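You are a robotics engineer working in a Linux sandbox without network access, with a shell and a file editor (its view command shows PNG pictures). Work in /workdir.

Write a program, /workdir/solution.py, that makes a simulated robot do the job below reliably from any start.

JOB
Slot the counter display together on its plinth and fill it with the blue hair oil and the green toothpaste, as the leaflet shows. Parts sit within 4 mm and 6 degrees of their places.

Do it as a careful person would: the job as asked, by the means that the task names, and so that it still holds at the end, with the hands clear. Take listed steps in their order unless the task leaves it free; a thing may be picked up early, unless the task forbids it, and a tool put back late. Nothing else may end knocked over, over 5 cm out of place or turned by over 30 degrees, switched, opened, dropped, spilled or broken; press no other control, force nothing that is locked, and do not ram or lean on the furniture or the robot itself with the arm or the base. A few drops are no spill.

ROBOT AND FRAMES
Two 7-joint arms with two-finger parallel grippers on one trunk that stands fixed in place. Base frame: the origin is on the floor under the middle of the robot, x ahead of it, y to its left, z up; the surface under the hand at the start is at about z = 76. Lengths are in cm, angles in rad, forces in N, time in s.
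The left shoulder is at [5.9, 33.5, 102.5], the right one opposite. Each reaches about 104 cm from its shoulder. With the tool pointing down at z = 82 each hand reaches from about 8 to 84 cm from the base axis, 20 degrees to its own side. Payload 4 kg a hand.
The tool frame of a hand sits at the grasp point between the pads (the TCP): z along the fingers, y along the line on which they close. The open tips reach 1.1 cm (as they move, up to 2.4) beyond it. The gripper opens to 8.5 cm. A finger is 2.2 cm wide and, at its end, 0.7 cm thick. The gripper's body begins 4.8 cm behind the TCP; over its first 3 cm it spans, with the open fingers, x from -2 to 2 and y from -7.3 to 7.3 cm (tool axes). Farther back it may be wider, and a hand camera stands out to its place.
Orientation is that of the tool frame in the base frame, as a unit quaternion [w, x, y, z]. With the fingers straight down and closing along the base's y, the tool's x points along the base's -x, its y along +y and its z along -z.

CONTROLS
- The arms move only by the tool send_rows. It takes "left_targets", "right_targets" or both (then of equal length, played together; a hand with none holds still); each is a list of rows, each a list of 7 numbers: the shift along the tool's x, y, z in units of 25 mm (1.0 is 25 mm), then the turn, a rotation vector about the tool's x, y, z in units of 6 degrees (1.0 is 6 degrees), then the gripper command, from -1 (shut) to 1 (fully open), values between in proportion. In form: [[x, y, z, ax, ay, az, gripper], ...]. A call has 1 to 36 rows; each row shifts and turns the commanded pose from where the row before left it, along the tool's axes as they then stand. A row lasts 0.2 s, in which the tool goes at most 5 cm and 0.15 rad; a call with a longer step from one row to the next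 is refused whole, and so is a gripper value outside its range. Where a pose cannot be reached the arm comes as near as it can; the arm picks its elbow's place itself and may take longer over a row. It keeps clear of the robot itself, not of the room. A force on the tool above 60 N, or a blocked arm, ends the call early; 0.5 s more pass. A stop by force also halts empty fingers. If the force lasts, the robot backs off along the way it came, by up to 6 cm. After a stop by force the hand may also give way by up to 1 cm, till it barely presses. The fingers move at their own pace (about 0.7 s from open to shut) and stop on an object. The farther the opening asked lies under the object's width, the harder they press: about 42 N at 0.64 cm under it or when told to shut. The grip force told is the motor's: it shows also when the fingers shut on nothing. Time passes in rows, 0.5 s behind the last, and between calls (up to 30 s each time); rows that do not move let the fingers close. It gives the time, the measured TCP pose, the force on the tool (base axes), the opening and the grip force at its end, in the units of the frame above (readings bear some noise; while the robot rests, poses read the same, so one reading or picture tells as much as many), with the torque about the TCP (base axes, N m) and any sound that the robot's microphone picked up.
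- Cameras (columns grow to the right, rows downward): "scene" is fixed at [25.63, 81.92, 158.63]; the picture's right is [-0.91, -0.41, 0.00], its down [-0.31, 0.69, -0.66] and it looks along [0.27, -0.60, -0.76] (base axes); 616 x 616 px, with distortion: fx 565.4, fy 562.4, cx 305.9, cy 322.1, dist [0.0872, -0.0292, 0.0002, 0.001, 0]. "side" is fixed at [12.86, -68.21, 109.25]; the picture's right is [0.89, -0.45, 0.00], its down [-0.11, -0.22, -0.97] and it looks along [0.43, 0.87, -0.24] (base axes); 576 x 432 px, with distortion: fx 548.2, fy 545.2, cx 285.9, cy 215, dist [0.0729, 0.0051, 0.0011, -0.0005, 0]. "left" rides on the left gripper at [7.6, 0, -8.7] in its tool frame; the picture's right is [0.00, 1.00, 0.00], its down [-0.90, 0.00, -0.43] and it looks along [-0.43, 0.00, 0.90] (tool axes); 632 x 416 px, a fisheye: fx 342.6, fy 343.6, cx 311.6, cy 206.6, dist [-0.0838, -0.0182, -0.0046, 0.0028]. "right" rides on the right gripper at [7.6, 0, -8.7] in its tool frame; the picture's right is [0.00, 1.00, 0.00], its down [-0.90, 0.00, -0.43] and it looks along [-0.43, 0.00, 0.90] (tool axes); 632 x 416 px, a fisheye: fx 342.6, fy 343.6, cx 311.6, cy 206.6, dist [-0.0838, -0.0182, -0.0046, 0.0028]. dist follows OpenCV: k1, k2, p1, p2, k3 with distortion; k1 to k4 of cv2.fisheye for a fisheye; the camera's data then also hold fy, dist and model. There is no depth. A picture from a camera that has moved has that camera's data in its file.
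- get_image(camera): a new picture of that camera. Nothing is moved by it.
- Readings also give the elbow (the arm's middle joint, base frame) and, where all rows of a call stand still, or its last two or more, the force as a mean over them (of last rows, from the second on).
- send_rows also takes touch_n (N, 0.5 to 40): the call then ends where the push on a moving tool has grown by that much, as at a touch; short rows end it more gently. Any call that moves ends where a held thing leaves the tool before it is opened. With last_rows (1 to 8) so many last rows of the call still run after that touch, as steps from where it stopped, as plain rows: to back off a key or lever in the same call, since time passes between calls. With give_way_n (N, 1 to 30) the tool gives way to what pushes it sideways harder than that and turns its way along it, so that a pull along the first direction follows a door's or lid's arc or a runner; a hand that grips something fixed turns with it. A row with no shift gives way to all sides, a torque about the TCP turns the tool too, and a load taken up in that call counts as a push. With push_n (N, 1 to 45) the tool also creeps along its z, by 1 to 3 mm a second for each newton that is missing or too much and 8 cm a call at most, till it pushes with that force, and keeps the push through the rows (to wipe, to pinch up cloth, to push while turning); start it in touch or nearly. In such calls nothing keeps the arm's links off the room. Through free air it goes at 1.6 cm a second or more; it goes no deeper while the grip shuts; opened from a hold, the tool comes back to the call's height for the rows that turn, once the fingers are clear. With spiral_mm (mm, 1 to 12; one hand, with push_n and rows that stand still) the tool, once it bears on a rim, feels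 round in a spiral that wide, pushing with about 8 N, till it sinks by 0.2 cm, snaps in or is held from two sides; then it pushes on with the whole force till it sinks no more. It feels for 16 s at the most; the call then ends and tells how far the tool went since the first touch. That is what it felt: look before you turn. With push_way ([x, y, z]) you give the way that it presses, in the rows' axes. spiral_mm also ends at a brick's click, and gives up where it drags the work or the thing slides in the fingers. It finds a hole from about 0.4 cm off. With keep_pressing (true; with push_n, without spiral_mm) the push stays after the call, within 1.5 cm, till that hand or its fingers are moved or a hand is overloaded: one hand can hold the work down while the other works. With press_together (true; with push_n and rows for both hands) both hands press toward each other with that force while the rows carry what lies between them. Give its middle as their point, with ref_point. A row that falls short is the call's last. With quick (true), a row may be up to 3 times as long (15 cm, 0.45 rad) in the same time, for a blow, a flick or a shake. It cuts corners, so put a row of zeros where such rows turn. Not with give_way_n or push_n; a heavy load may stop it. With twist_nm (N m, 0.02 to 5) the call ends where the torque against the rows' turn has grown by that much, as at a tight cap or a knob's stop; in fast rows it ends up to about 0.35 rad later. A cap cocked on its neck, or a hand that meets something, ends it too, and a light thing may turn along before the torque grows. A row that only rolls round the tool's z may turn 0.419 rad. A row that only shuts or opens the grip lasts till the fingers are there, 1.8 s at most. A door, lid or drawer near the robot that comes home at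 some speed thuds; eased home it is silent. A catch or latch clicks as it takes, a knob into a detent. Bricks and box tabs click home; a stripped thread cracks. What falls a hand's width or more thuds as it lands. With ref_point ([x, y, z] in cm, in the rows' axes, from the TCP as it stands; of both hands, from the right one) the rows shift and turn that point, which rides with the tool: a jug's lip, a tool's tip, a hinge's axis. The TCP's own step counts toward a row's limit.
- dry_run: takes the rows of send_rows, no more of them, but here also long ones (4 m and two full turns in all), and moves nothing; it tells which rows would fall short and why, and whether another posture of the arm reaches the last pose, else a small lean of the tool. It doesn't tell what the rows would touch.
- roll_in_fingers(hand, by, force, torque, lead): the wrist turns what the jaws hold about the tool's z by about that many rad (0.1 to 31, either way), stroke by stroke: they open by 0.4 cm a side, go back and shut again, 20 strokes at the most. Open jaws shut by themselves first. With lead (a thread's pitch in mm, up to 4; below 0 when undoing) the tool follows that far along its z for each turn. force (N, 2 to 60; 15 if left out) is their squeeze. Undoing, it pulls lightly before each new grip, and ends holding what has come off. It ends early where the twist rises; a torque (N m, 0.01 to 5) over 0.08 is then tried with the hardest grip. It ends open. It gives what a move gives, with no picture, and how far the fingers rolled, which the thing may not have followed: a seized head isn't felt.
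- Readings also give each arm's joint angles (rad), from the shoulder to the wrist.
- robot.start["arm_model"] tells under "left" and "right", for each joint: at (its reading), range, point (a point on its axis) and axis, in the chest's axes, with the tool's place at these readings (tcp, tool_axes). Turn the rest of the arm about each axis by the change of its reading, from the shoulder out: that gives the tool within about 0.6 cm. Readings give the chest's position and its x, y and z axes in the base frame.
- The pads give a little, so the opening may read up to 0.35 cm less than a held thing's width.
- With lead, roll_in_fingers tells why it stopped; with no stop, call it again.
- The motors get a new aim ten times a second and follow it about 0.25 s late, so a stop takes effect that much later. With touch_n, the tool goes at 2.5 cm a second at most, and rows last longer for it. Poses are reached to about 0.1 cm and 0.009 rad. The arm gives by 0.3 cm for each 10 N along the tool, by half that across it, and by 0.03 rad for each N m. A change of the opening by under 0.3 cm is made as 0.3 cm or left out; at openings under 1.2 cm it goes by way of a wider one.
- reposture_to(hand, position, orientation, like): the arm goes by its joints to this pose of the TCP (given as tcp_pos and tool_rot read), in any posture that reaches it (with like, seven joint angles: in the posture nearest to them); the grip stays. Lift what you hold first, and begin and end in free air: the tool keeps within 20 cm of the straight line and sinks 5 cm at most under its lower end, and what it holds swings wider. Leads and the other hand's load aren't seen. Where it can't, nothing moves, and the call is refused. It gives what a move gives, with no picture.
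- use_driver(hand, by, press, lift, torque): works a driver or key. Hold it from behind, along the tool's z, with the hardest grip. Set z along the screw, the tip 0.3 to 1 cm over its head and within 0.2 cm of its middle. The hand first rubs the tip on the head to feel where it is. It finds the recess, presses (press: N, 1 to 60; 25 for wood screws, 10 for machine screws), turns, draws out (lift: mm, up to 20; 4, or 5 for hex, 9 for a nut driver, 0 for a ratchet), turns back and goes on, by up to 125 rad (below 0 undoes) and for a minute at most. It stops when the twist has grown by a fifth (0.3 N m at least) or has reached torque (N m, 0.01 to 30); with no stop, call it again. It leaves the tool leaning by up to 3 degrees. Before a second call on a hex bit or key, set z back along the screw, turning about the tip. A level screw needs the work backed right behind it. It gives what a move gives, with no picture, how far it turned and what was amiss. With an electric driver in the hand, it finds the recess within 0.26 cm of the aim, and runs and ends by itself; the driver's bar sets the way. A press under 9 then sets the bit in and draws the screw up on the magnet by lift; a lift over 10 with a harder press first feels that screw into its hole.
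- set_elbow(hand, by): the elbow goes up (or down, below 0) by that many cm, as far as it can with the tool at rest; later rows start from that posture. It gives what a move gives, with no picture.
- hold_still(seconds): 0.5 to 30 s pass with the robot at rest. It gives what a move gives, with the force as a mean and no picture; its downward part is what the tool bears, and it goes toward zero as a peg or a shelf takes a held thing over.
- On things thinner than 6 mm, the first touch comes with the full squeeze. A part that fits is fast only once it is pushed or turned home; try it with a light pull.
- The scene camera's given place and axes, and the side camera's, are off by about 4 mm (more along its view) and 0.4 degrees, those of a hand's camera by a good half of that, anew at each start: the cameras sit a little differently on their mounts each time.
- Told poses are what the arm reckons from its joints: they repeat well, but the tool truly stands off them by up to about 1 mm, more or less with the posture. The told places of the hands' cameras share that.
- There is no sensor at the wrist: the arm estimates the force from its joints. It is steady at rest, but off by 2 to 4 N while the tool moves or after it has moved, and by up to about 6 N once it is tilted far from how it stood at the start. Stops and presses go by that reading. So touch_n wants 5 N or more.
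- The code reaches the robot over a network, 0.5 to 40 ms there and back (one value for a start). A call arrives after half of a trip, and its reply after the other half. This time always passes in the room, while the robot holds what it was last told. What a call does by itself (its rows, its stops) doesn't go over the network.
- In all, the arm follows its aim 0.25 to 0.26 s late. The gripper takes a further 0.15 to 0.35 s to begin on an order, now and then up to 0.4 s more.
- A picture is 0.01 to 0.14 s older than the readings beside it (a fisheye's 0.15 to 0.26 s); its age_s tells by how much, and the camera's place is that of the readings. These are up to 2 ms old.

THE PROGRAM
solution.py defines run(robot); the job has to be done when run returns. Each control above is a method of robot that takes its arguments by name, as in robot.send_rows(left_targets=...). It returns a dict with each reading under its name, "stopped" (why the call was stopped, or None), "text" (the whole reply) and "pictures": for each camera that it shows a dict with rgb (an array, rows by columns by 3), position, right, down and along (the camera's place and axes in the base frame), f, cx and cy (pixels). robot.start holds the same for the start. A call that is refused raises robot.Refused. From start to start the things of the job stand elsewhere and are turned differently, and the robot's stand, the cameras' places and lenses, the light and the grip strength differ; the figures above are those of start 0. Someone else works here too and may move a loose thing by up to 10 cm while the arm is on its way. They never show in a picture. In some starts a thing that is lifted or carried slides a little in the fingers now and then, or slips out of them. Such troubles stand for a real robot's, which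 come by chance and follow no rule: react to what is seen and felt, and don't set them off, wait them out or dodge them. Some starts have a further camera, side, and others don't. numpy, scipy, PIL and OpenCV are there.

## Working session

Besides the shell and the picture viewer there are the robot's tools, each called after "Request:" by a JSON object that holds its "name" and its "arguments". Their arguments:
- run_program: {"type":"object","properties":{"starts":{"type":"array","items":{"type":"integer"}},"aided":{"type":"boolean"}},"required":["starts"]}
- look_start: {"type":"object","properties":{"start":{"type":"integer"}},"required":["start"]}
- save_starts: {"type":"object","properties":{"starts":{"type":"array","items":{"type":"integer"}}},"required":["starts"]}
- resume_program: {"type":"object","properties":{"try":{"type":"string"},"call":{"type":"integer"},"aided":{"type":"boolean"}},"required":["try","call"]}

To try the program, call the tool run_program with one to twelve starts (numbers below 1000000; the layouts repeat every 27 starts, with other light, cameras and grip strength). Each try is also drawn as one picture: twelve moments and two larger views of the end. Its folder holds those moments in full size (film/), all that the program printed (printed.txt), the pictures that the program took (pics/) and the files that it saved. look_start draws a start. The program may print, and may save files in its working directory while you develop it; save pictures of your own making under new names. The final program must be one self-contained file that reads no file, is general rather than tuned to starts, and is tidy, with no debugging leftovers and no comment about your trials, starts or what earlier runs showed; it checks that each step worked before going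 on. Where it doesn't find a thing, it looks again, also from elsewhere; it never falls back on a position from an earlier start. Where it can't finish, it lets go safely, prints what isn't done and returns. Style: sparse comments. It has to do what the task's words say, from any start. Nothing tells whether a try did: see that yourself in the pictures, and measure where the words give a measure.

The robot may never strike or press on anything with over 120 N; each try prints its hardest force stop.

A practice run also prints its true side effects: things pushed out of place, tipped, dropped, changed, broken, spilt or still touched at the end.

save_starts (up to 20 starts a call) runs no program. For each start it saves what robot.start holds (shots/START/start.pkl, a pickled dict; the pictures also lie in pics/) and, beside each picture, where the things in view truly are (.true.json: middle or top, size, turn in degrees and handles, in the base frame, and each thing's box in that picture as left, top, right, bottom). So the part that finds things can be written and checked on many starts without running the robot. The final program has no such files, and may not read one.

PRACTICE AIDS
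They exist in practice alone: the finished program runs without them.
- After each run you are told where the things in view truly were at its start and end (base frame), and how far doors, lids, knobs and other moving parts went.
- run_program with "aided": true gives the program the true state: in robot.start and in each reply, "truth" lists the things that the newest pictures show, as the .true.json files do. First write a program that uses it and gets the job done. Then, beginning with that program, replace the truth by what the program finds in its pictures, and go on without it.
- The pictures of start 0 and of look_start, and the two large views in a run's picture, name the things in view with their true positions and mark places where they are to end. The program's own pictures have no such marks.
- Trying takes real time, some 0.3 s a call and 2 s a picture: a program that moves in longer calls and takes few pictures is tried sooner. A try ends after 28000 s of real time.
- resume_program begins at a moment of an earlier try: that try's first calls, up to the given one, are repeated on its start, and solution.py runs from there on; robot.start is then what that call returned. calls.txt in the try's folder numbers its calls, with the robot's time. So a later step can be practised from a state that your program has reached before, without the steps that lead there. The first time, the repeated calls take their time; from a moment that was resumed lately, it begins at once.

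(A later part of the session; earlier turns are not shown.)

View /tmp/o2.png

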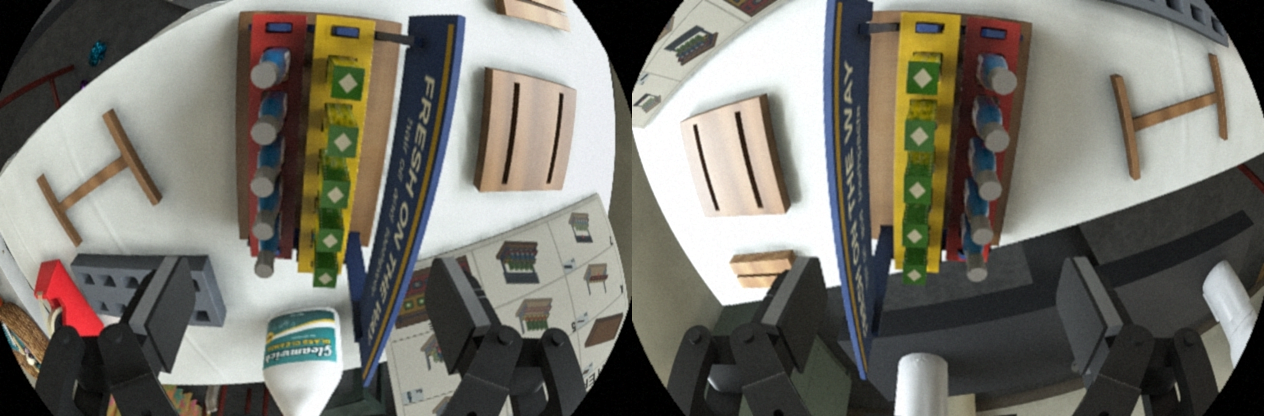

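Request:
{"name": "run_program", "arguments": {"starts": [330,331,332,334,341,346]}}

```text
start 330: the program ran to its end; ended at 1019 s after 724 calls; force stops 0; side effects: none; picture: runs/043_start330/film.png
truly, at the start (base frame, cm): display plinth middle [41.1, 25.1, 77.1], turned -12.0 degrees; blue side panel middle [49.0, 52.8, 84.8], turned -97.0 degrees; blue side panel middle [48.1, 44.9, 84.8], turned -97.0 degrees; red shelf middle [38.1, -1.0, 77.8], turned -92.0 degrees; yellow shelf middle [45.7, -1.3, 77.8], turned -92.0 degrees; header card middle [32.9, 50.3, 80.2], turned -75.0 degrees; blue hair oil bottle middle [54.5, 4.6, 81.8], turned -87.0 degrees; green toothpaste carton middle [60.5, 4.9, 82.1], turned -87.0 degrees; blue hair oil bottle middle [54.8, -0.2, 81.8], turned -87.0 degrees; green toothpaste carton middle [60.8, 0.2, 82.1], turned -87.0 degrees; blue hair oil bottle middle [55.1, -5.0, 81.8], turned -87.0 degrees; green toothpaste carton middle [61.0, -4.6, 82.1], turned -87.0 degrees; blue hair oil bottle middle [55.3, -9.8, 81.8], turned -87.0 degrees; green toothpaste carton middle [61.3, -9.4, 82.1], turned -87.0 degrees; blue hair oil bottle middle [55.6, -14.6, 81.8], turned -87.0 degrees; green toothpaste carton middle [61.6, -14.2, 82.1], turned -87.0 degrees
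truly, at the end (base frame, cm): display plinth middle [41.1, 25.1, 77.1], turned -12.0 degrees; blue side panel middle [51.7, 22.9, 84.8], turned -12.0 degrees; blue side panel middle [30.5, 27.2, 84.8], turned -12.0 degrees; red shelf middle [40.4, 21.7, 81.4], turned -12.0 degrees; yellow shelf middle [41.5, 26.7, 83.4], turned -12.0 degrees; header card middle [42.2, 30.0, 92.8], turned 168.0 degrees; blue hair oil bottle middle [47.9, 20.2, 83.4], turned -12.0 degrees; green toothpaste carton middle [49.0, 25.2, 83.7], turned -11.0 degrees; blue hair oil bottle middle [44.2, 21.0, 83.4], turned -11.0 degrees; green toothpaste carton middle [45.2, 25.9, 83.7], turned -12.0 degrees; blue hair oil bottle middle [40.5, 21.7, 83.4], turned -11.0 degrees; green toothpaste carton middle [41.6, 26.7, 83.7], turned 168.0 degrees; blue hair oil bottle middle [36.8, 22.5, 83.4], turned -11.0 degrees; green toothpaste carton middle [37.8, 27.5, 83.7], turned 169.0 degrees; blue hair oil bottle middle [33.1, 23.3, 83.4], turned -11.0 degrees; green toothpaste carton middle [34.1, 28.3, 83.7], turned 168.0 degrees

start 331: the program ran to its end; ended at 1059 s after 735 calls; force stops 0; side effects: none; picture: runs/043_start331/film.png
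truly, at the start (base frame, cm): display plinth middle [49.5, 20.2, 77.1], turned 31.0 degrees; blue side panel middle [51.2, 52.6, 84.8], turned -73.0 degrees; blue side panel middle [53.5, 45.0, 84.8], turned -73.0 degrees; red shelf middle [41.8, -14.5, 77.8], turned -88.0 degrees; yellow shelf middle [49.4, -14.2, 77.8], turned -88.0 degrees; header card middle [37.3, 48.4, 80.2], turned -95.0 degrees; blue hair oil bottle middle [60.9, -0.3, 81.8], turned -88.0 degrees; green toothpaste carton middle [66.9, -0.1, 82.1], turned -88.0 degrees; blue hair oil bottle middle [61.0, -5.1, 81.8], turned -88.0 degrees; green toothpaste carton middle [67.0, -4.9, 82.1], turned -88.0 degrees; blue hair oil bottle middle [61.2, -9.9, 81.8], turned -88.0 degrees; green toothpaste carton middle [67.2, -9.7, 82.1], turned -88.0 degrees; blue hair oil bottle middle [61.4, -14.7, 81.8], turned -88.0 degrees; green toothpaste carton middle [67.4, -14.5, 82.1], turned -88.0 degrees; blue hair oil bottle middle [61.5, -19.5, 81.8], turned -88.0 degrees; green toothpaste carton middle [67.5, -19.3, 82.1], turned -88.0 degrees
truly, at the end (base frame, cm): display plinth middle [49.5, 20.2, 77.1], turned 31.0 degrees; blue side panel middle [58.7, 25.8, 84.8], turned -149.0 degrees; blue side panel middle [40.3, 14.6, 84.8], turned -149.0 degrees; red shelf middle [47.7, 23.1, 81.4], turned -149.0 degrees; yellow shelf middle [50.3, 18.7, 83.4], turned -148.0 degrees; header card middle [52.1, 15.8, 92.8], turned -149.0 degrees; blue hair oil bottle middle [54.2, 27.0, 83.4], turned -149.0 degrees; green toothpaste carton middle [56.7, 22.6, 83.7], turned -148.0 degrees; blue hair oil bottle middle [51.0, 25.0, 83.4], turned 31.0 degrees; green toothpaste carton middle [53.6,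 20.7, 83.7], turned -148.0 degrees; blue hair oil bottle middle [47.6, 23.1, 83.4], turned 31.0 degrees; green toothpaste carton middle [50.3, 18.7, 83.7], turned -148.0 degrees; blue hair oil bottle middle [44.5, 21.1, 83.4], turned 31.0 degrees; green toothpaste carton middle [47.1, 16.8, 83.7], turned 32.0 degrees; blue hair oil bottle middle [41.3, 19.1, 83.4], turned 32.0 degrees; green toothpaste carton middle [43.8, 14.8, 83.7], turned 32.0 degrees

start 332: the program ran to its end; ended at 1045 s after 732 calls; force stops 0; side effects: none; picture: runs/043_start332/film.png
truly, at the start (base frame, cm): display plinth middle [61.0, 16.6, 77.1], turned -95.0 degrees; blue side panel middle [63.6, 51.1, 84.8], turned -112.0 degrees; blue side panel middle [60.6, 43.6, 84.8], turned -112.0 degrees; red shelf middle [51.1, -12.0, 77.8], turned -94.0 degrees; yellow shelf middle [58.7, -12.5, 77.8], turned -94.0 degrees; header card middle [47.5, 44.8, 80.2], turned -86.0 degrees; blue hair oil bottle middle [68.5, -5.4, 81.8], turned -90.0 degrees; green toothpaste carton middle [74.5, -5.3, 82.1], turned -90.0 degrees; blue hair oil bottle middle [68.6, -10.2, 81.8], turned -90.0 degrees; green toothpaste carton middle [74.6, -10.1, 82.1], turned -90.0 degrees; blue hair oil bottle middle [68.6, -15.0, 81.8], turned -90.0 degrees; green toothpaste carton middle [74.6, -14.9, 82.1], turned -90.0 degrees; blue hair oil bottle middle [68.6, -19.8, 81.8], turned -90.0 degrees; green toothpaste carton middle [74.6, -19.7, 82.1], turned -90.0 degrees; blue hair oil bottle middle [68.6, -24.6, 81.8], turned -90.0 degrees; green toothpaste carton middle [74.6, -24.5, 82.1], turned -90.0 degrees
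truly, at the end (base frame, cm): display plinth middle [61.0, 16.6, 77.1], turned -95.0 degrees; blue side panel middle [62.0, 27.3, 84.8], turned -95.0 degrees; blue side panel middle [60.0, 5.8, 84.8], turned -95.0 degrees; red shelf middle [57.6, 16.9, 81.4], turned -96.0 degrees; yellow shelf middle [62.7, 16.4, 83.4], turned -95.0 degrees; header card middle [66.0, 16.1, 92.8], turned -95.0 degrees; blue hair oil bottle middle [58.4, 24.3, 83.4], turned -95.0 degrees; green toothpaste carton middle [63.4, 23.8, 83.7], turned -95.0 degrees; blue hair oil bottle middle [58.1, 20.7, 83.4], turned -95.0 degrees; green toothpaste carton middle [63.0, 20.2, 83.7], turned -95.0 degrees; blue hair oil bottle middle [57.7, 16.9, 83.4], turned -95.0 degrees; green toothpaste carton middle [62.7, 16.4, 83.7], turned -96.0 degrees; blue hair oil bottle middle [57.3, 13.1, 83.4], turned -95.0 degrees; green toothpaste carton middle [62.4, 12.5, 83.7], turned -96.0 degrees; blue hair oil bottle middle [56.9, 9.4, 83.4], turned -95.0 degrees; green toothpaste carton middle [62.0, 8.8, 83.7], turned -95.0 degrees

start 334: the program ran to its end; ended at 1037 s after 726 calls; force stops 0; side effects: none; picture: runs/043_start334/film.png
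truly, at the start (base frame, cm): display plinth middle [59.1, 14.3, 77.1], turned -70.0 degrees; blue side panel middle [60.6, 50.5, 84.8], turned -58.0 degrees; blue side panel middle [64.8, 43.7, 84.8], turned -58.0 degrees; red shelf middle [50.6, -19.1, 77.8], turned -88.0 degrees; yellow shelf middle [58.1, -18.8, 77.8], turned -88.0 degrees; header card middle [45.9, 47.1, 80.2], turned -85.0 degrees; blue hair oil bottle middle [66.7, -6.4, 81.8], turned -90.0 degrees; green toothpaste carton middle [72.7, -6.5, 82.1], turned -90.0 degrees; blue hair oil bottle middle [66.7, -11.2, 81.8], turned -90.0 degrees; green toothpaste carton middle [72.7, -11.3, 82.1], turned -90.0 degrees; blue hair oil bottle middle [66.7, -16.0, 81.8], turned -90.0 degrees; green toothpaste carton middle [72.7, -16.1, 82.1], turned -90.0 degrees; blue hair oil bottle middle [66.6, -20.8, 81.8], turned -90.0 degrees; green toothpaste carton middle [72.6, -20.9, 82.1], turned -90.0 degrees; blue hair oil bottle middle [66.6, -25.6, 81.8], turned -90.0 degrees; green toothpaste carton middle [72.6, -25.7, 82.1], turned -90.0 degrees
truly, at the end (base frame, cm): display plinth middle [59.1, 14.3, 77.1], turned -70.0 degrees; blue side panel middle [55.4, 24.4, 84.8], turned -70.0 degrees; blue side panel middle [62.7, 4.1, 84.8], turned -70.0 degrees; red shelf middle [55.9, 13.1, 81.4], turned -70.0 degrees; yellow shelf middle [60.7, 14.8, 83.4], turned -70.0 degrees; header card middle [63.9, 16.0, 92.8], turned -70.0 degrees; blue hair oil bottle middle [53.3, 20.2, 83.4], turned -71.0 degrees; green toothpaste carton middle [58.0, 21.8, 83.7], turned -70.0 degrees; blue hair oil bottle middle [54.6, 16.5, 83.4], turned -70.0 degrees; green toothpaste carton middle [59.4, 18.3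, 83.7], turned -71.0 degrees; blue hair oil bottle middle [55.8, 13.1, 83.4], turned -70.0 degrees; green toothpaste carton middle [60.7, 14.7, 83.7], turned -70.0 degrees; blue hair oil bottle middle [57.3, 9.4, 83.4], turned -70.0 degrees; green toothpaste carton middle [61.9, 11.1, 83.7], turned -70.0 degrees; blue hair oil bottle middle [58.5, 5.9, 83.4], turned -70.0 degrees; green toothpaste carton middle [63.2, 7.7, 83.7], turned -70.0 degrees

start 341: the program ran to its end; ended at 1159 s after 810 calls; force stops 0; side effects: none; picture: runs/043_start341/film.png
truly, at the start (base frame, cm): display plinth middle [44.0, 23.3, 77.1], turned 93.0 degrees; blue side panel middle [51.3, 53.9, 84.8], turned -88.0 degrees; blue side panel middle [51.6, 45.9, 84.8], turned -88.0 degrees; red shelf middle [40.2, -4.8, 77.8], turned -81.0 degrees; yellow shelf middle [47.7, -3.6, 77.8], turned -81.0 degrees; header card middle [39.0, 51.7, 80.2], turned -93.0 degrees; blue hair oil bottle middle [58.2, 8.6, 81.8], turned -81.0 degrees; green toothpaste carton middle [64.2, 9.5, 82.1], turned -81.0 degrees; blue hair oil bottle middle [58.9, 3.8, 81.8], turned -81.0 degrees; green toothpaste carton middle [64.9, 4.7, 82.1], turned -81.0 degrees; blue hair oil bottle middle [59.7, -0.9, 81.8], turned -81.0 degrees; green toothpaste carton middle [65.6, 0.0, 82.1], turned -81.0 degrees; blue hair oil bottle middle [60.4, -5.7, 81.8], turned -81.0 degrees; green toothpaste carton middle [66.3, -4.8, 82.1], turned -81.0 degrees; blue hair oil bottle middle [61.1, -10.4, 81.8], turned -81.0 degrees; green toothpaste carton middle [67.0, -9.5, 82.1], turned -81.0 degrees
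truly, at the end (base frame, cm): display plinth middle [44.0, 23.3, 77.1], turned 93.0 degrees; blue side panel middle [43.3, 34.1, 84.8], turned -87.0 degrees; blue side panel middle [44.6, 12.5, 84.8], turned -87.0 degrees; red shelf middle [40.5, 23.1, 81.4], turned -87.0 degrees; yellow shelf middle [45.6, 23.5, 83.4], turned -87.0 degrees; header card middle [49.1, 23.5, 92.8], turned -87.0 degrees; blue hair oil bottle middle [40.1, 30.6, 83.4], turned -87.0 degrees; green toothpaste carton middle [45.1, 30.9, 83.7], turned -87.0 degrees; blue hair oil bottle middle [40.2, 26.9, 83.4], turned -87.0 degrees; green toothpaste carton middle [45.4, 27.2, 83.7], turned -87.0 degrees; blue hair oil bottle middle [40.5, 23.0, 83.4], turned -87.0 degrees; green toothpaste carton middle [45.6, 23.3, 83.7], turned -87.0 degrees; blue hair oil bottle middle [40.8, 19.3, 83.4], turned -87.0 degrees; green toothpaste carton middle [45.8, 19.6, 83.7], turned -87.0 degrees; blue hair oil bottle middle [41.0, 15.5, 83.4], turned -87.0 degrees; green toothpaste carton middle [46.0, 16.0, 83.7], turned -87.0 degrees
Setback: the side panel did not stay in its place.
Setback: the hair oil bottle did not stay in its place.

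start 346: the program ran to its end; ended at 1061 s after 752 calls; force stops 0; side effects: none; picture: runs/043_start346/film.png
truly, at the start (base frame, cm): display plinth middle [49.5, 14.4, 77.1], turned 2.0 degrees; blue side panel middle [54.8, 42.7, 84.8], turned -100.0 degrees; blue side panel middle [53.4, 34.8, 84.8], turned -100.0 degrees; red shelf middle [39.7, -15.1, 77.8], turned -78.0 degrees; yellow shelf middle [47.1, -13.5, 77.8], turned -78.0 degrees; header card middle [37.6, 40.4, 80.2], turned -91.0 degrees; blue hair oil bottle middle [61.2, -12.4, 81.8], turned -98.0 degrees; green toothpaste carton middle [67.2, -13.2, 82.1], turned -98.0 degrees; blue hair oil bottle middle [60.6, -17.1, 81.8], turned -98.0 degrees; green toothpaste carton middle [66.5, -18.0, 82.1], turned -98.0 degrees; blue hair oil bottle middle [59.9, -21.9, 81.8], turned -98.0 degrees; green toothpaste carton middle [65.9, -22.7, 82.1], turned -98.0 degrees; blue hair oil bottle middle [59.3, -26.7, 81.8], turned -98.0 degrees; green toothpaste carton middle [65.2, -27.5, 82.1], turned -98.0 degrees; blue hair oil bottle middle [58.6, -31.4, 81.8], turned -98.0 degrees; green toothpaste carton middle [64.6, -32.2, 82.1], turned -98.0 degrees
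truly, at the end (base frame, cm): display plinth middle [49.5, 14.4, 77.1], turned 2.0 degrees; blue side panel middle [60.3, 14.7, 84.8], turned 2.0 degrees; blue side panel middle [38.7, 13.9, 84.8], turned 2.0 degrees; red shelf middle [49.7, 10.9, 81.4], turned 2.0 degrees; yellow shelf middle [49.5, 16.0, 83.4], turned 2.0 degrees; header card middle [49.4, 19.4, 92.8], turned -178.0 degrees; blue hair oil bottle middle [57.3, 11.2, 83.4], turned 2.0 degrees; green toothpaste carton middle [57.0, 16.3, 83.7], turned -178.0 degrees; blue hair oil bottle middle [53.6, 11.0, 83.4], turned 2.0 degrees; green toothpaste carton middle [53.2, 16.1, 83.7], turned -178.0 degrees; blue hair oil bottle middle [49.7, 11.0, 83.4], turned 2.0 degrees; green toothpaste carton middle [49.4, 16.0, 83.7], turned 2.0 degrees; blue hair oil bottle middle [45.9, 10.9, 83.4], turned 1.0 degrees; green toothpaste carton middle [45.6, 15.9, 83.7], turned 2.0 degrees; blue hair oil bottle middle [42.1, 10.7, 83.4], turned 2.0 degrees; green toothpaste carton middle [41.9, 15.9, 83.7], turned 2.0 degrees
```

```bash
cd /workdir && cmp solution.py dev/final_v10.py && echo same && cat dev/chk.py && cat dev/ends.py && ls runs/043 runs/043/*
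```

```text
same
import sys,numpy as np
# lines: start, then x y yaw for plinth, panel, panel, red, yellow, header, (bottle, carton)*5
for line in sys.stdin:
    v=np.array(line.split(),float)
    if not len(v): continue
    s,v=int(v[0]),v[1:].reshape(-1,3)
    d=v[1,:2]-v[2,:2]; a=np.radians(v[0,2]); a+=np.clip((np.arctan2(d[1],d[0])-a+np.pi/2)%np.pi-np.pi/2,-.0087,.0087)
    q=(v[1:,:2]-v[0,:2])@np.array([[np.cos(a),-np.sin(a)],[np.sin(a),np.cos(a)]]); q*=np.sign(q[4,1])
    ys=[0,0,-3.4,1.7,5.1]+[-3.4,1.7]*5
    xs=[10.8*np.sign(q[0,0]),10.8*np.sign(q[1,0]),0,0,0]+list(np.round(q[5:,0]/3.8)*3.8)
    e=np.hypot(q[:,0]-xs,q[:,1]-ys); r=abs((v[1:,2]-v[0,2]+90)%180-90)
    print(s,'slots',len({(round(x,1),y) for x,y in zip(xs[5:],ys[5:])}),'worst mm %.1f (#%d) deg %.0f (#%d)'%(10*e.max(),e.argmax(),r.max(),r.argmax()))
import sys,glob,cv2,numpy as np
ims=[]
for d in sorted(glob.glob(f'/workdir/runs/{sys.argv[1]}_*')):
    f=sorted(glob.glob(d+'/pics/*.png'),key=lambda p:int(p.split('/')[-1].split('_')[0]))[-1]
    im=cv2.imread(f)[0:330,116:516].copy(); cv2.putText(im,d.split('start')[1],(5,20),0,.7,(0,0,255),2); ims.append(im)
while len(ims)%3: ims.append(0*ims[0])
cv2.imwrite('/tmp/o.png',np.vstack([np.hstack(ims[i:i+3]) for i in range(0,len(ims),3)]))ls: cannot access 'runs/043': No such file or directory
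ls: cannot access 'runs/043/*': No such file or directory
```

```bash
cd /workdir && python3 dev/chk.py <<'E'
330 41.1 25.1 -12 51.7 22.9 -12 30.5 27.2 -12 40.4 21.7 -12 41.5 26.7 -12 42.2 30.0 168 47.9 20.2 -12 49.0 25.2 -11 44.2 21.0 -11 45.2 25.9 -12 40.5 21.7 -11 41.6 26.7 168 36.8 22.5 -11 37.8 27.5 169 33.1 23.3 -11 34.1 28.3 168
331 49.5 20.2 31 58.7 25.8 -149 40.3 14.6 -149 47.7 23.1 -149 50.3 18.7 -148 52.1 15.8 -149 54.2 27.0 -149 56.7 22.6 -148 51.0 25.0 31 53.6 20.7 -148 47.6 23.1 31 50.3 18.7 -148 44.5 21.1 31 47.1 16.8 32 41.3 19.1 32 43.8 14.8 32
332 61.0 16.6 -95 62.0 27.3 -95 60.0 5.8 -95 57.6 16.9 -96 62.7 16.4 -95 66.0 16.1 -95 58.4 24.3 -95 63.4 23.8 -95 58.1 20.7 -95 63.0 20.2 -95 57.7 16.9 -95 62.7 16.4 -96 57.3 13.1 -95 62.4 12.5 -96 56.9 9.4 -95 62.0 8.8 -95
334 59.1 14.3 -70 55.4 24.4 -70 62.7 4.1 -70 55.9 13.1 -70 60.7 14.8 -70 63.9 16.0 -70 53.3 20.2 -71 58.0 21.8 -70 54.6 16.5 -70 59.4 18.3 -71 55.8 13.1 -70 60.7 14.7 -70 57.3 9.4 -70 61.9 11.1 -70 58.5 5.9 -70 63.2 7.7 -70
341 44.0 23.3 93 43.3 34.1 -87 44.6 12.5 -87 40.5 23.1 -87 45.6 23.5 -87 49.1 23.5 -87 40.1 30.6 -87 45.1 30.9 -87 40.2 26.9 -87 45.4 27.2 -87 40.5 23.0 -87 45.6 23.3 -87 40.8 19.3 -87 45.8 19.6 -87 41.0 15.5 -87 46.0 16.0 -87
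346 49.5 14.4 2 60.3 14.7 2 38.7 13.9 2 49.7 10.9 2 49.5 16.0 2 49.4 19.4 -178 57.3 11.2 2 57.0 16.3 -178 53.6 11.0 2 53.2 16.1 -178 49.7 11.0 2 49.4 16.0 2 45.9 10.9 1 45.6 15.9 2 42.1 10.7 2 41.9 15.9 2
E
ls -d runs/043*; python3 dev/ends.py 043; for d in runs/043_*; do echo $d; cat $d/printed.txt; done; cmp solution.py dev/final_v10.py && echo same
```

```text
330 slots 10 worst mm 1.7 (#10) deg 1 (#6)
331 slots 10 worst mm 2.0 (#6) deg 1 (#3)
332 slots 10 worst mm 2.1 (#6) deg 1 (#2)
334 slots 10 worst mm 2.6 (#6) deg 1 (#5)
341 slots 10 worst mm 2.4 (#14) deg 0 (#0)
346 slots 10 worst mm 2.3 (#7) deg 1 (#11)
runs/043_start330
runs/043_start331
runs/043_start332
runs/043_start334
runs/043_start341
runs/043_start346
runs/043_start330
runs/043_start331
runs/043_start332
runs/043_start334
runs/043_start341
Setback: the side panel did not stay in its place.
Setback: the hair oil bottle did not stay in its place.
runs/043_start346
same
```

View /tmp/o.png

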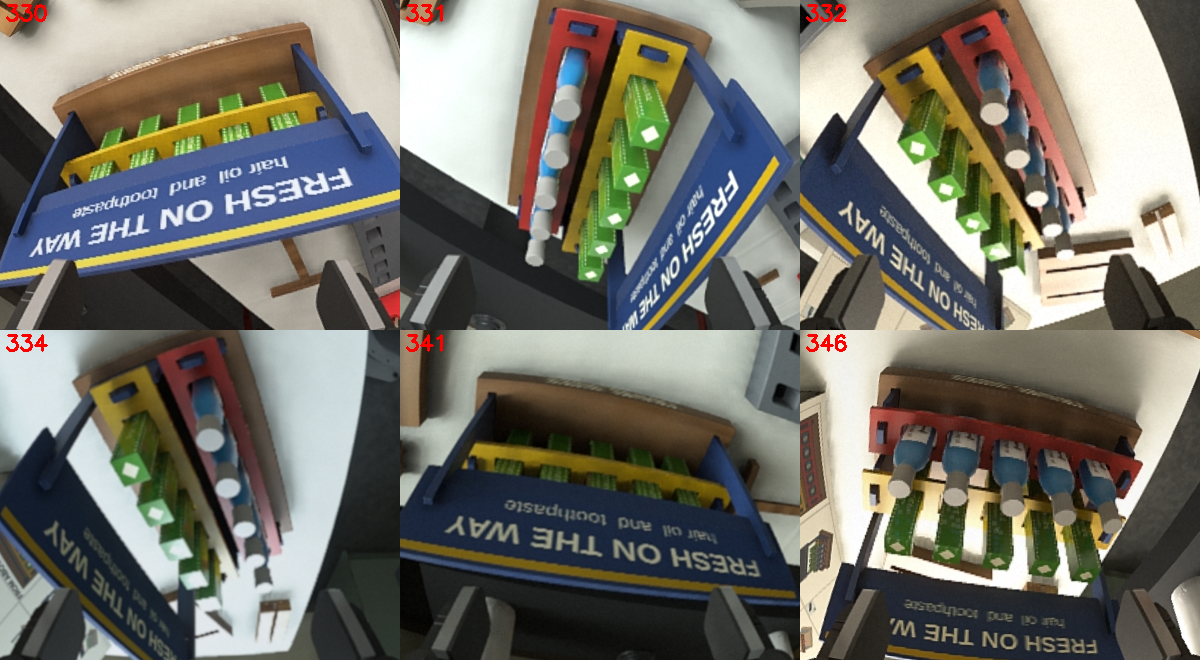

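```bash
cd /workdir && ls runs/043_start341 runs/043_start341/film runs/043_start330/film
```

```text
runs/043_start330/film:
00_0s.png
01_63s.png
02_126s.png
03_194s.png
04_254s.png
05_369s.png
06_554s.png
07_647s.png
08_726s.png
09_815s.png
10_932s.png
11_1019s.png

runs/043_start341:
calls.txt
film
film.png
pics
printed.txt
solution.py

runs/043_start341/film:
00_0s.png
01_58s.png
02_153s.png
03_240s.png
04_363s.png
05_537s.png
06_662s.png
07_716s.png
08_800s.png
09_890s.png
10_1085s.png
11_1159s.png
```

View /workdir/runs/043_start341/film.png

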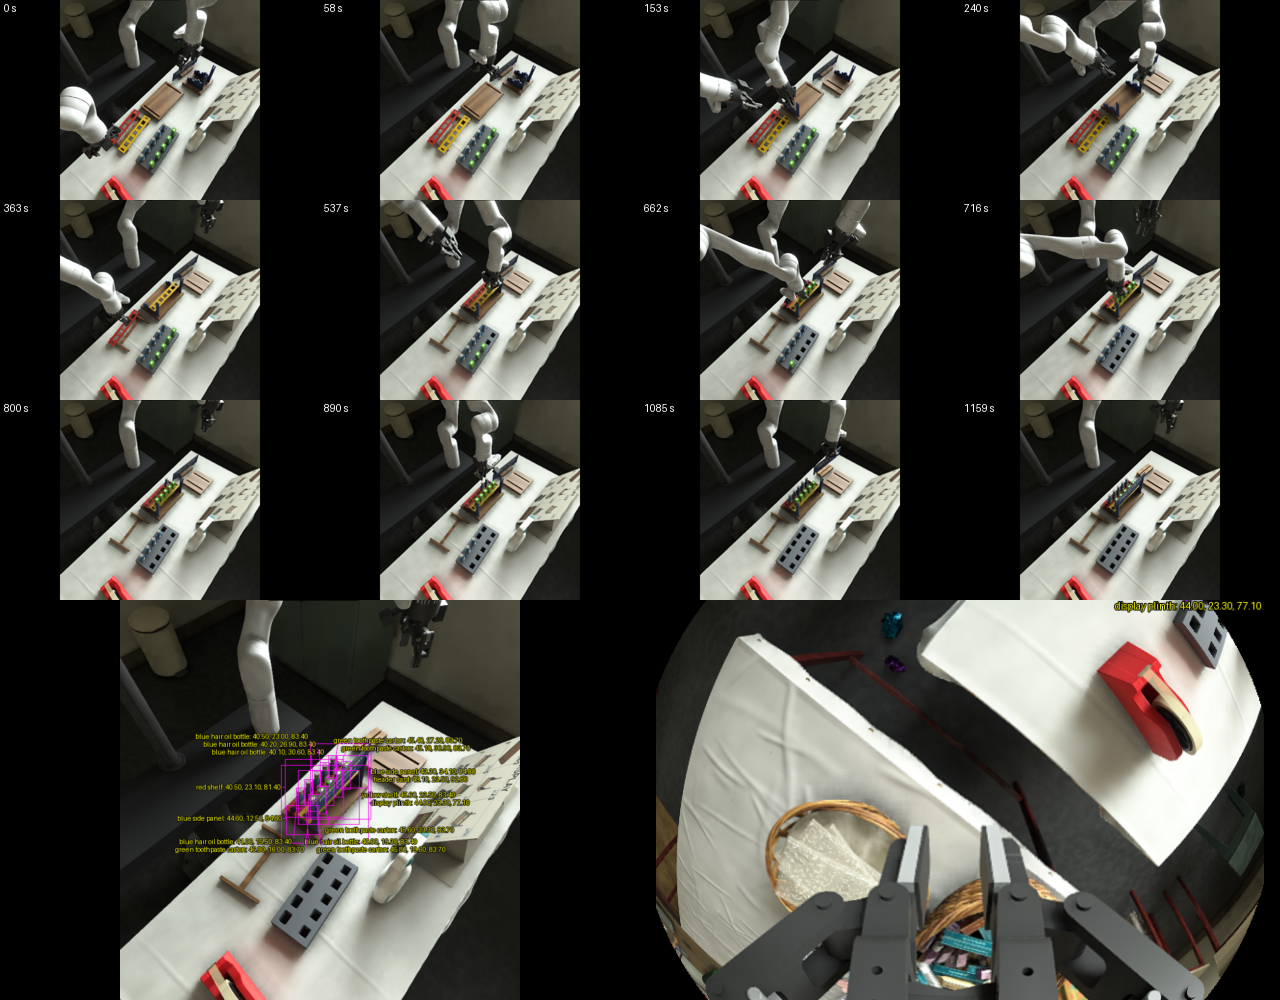

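View /workdir/runs/043_start330/film.png

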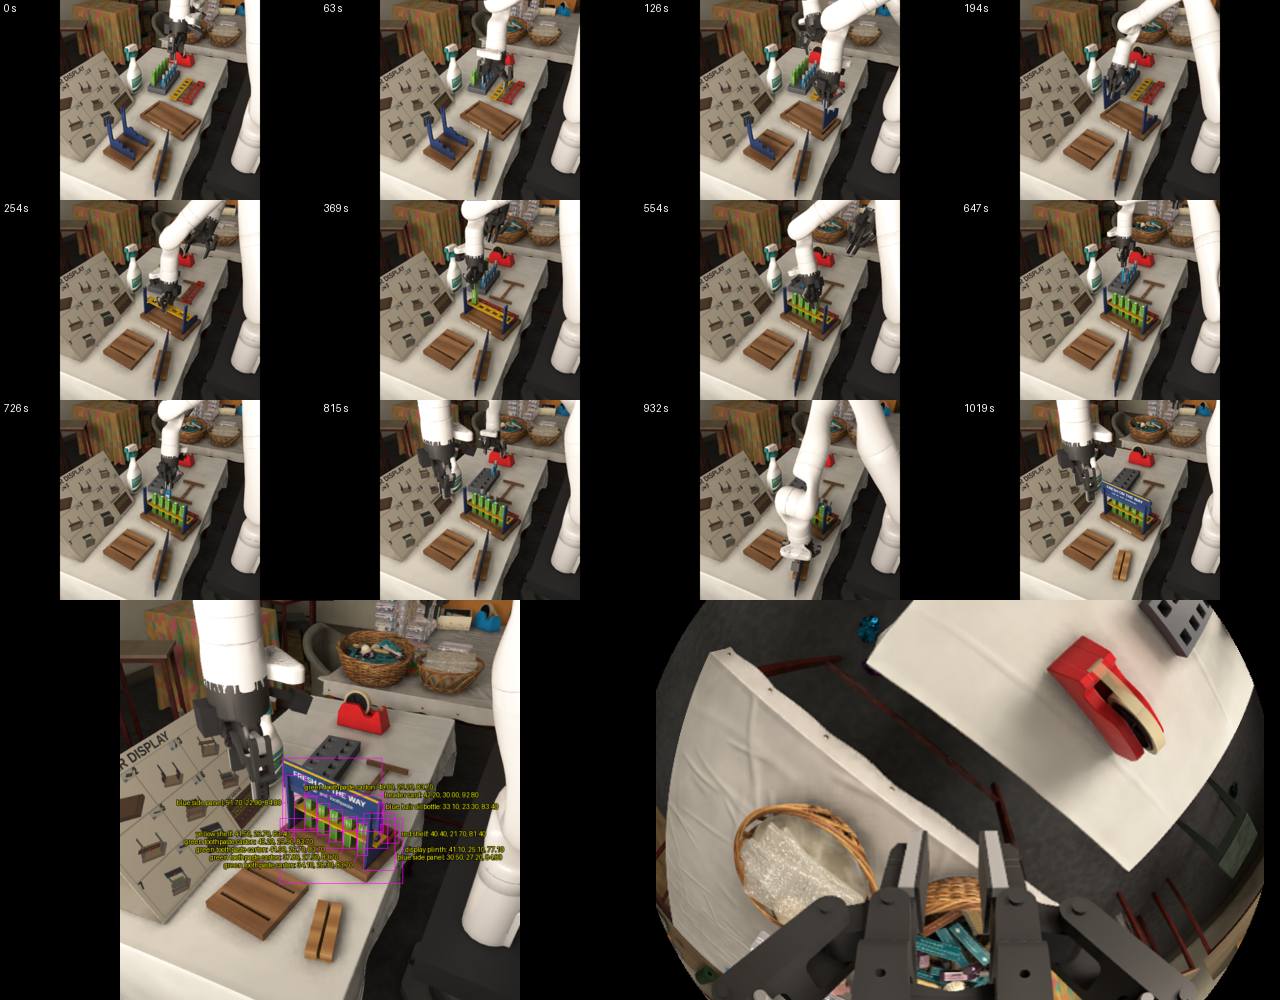

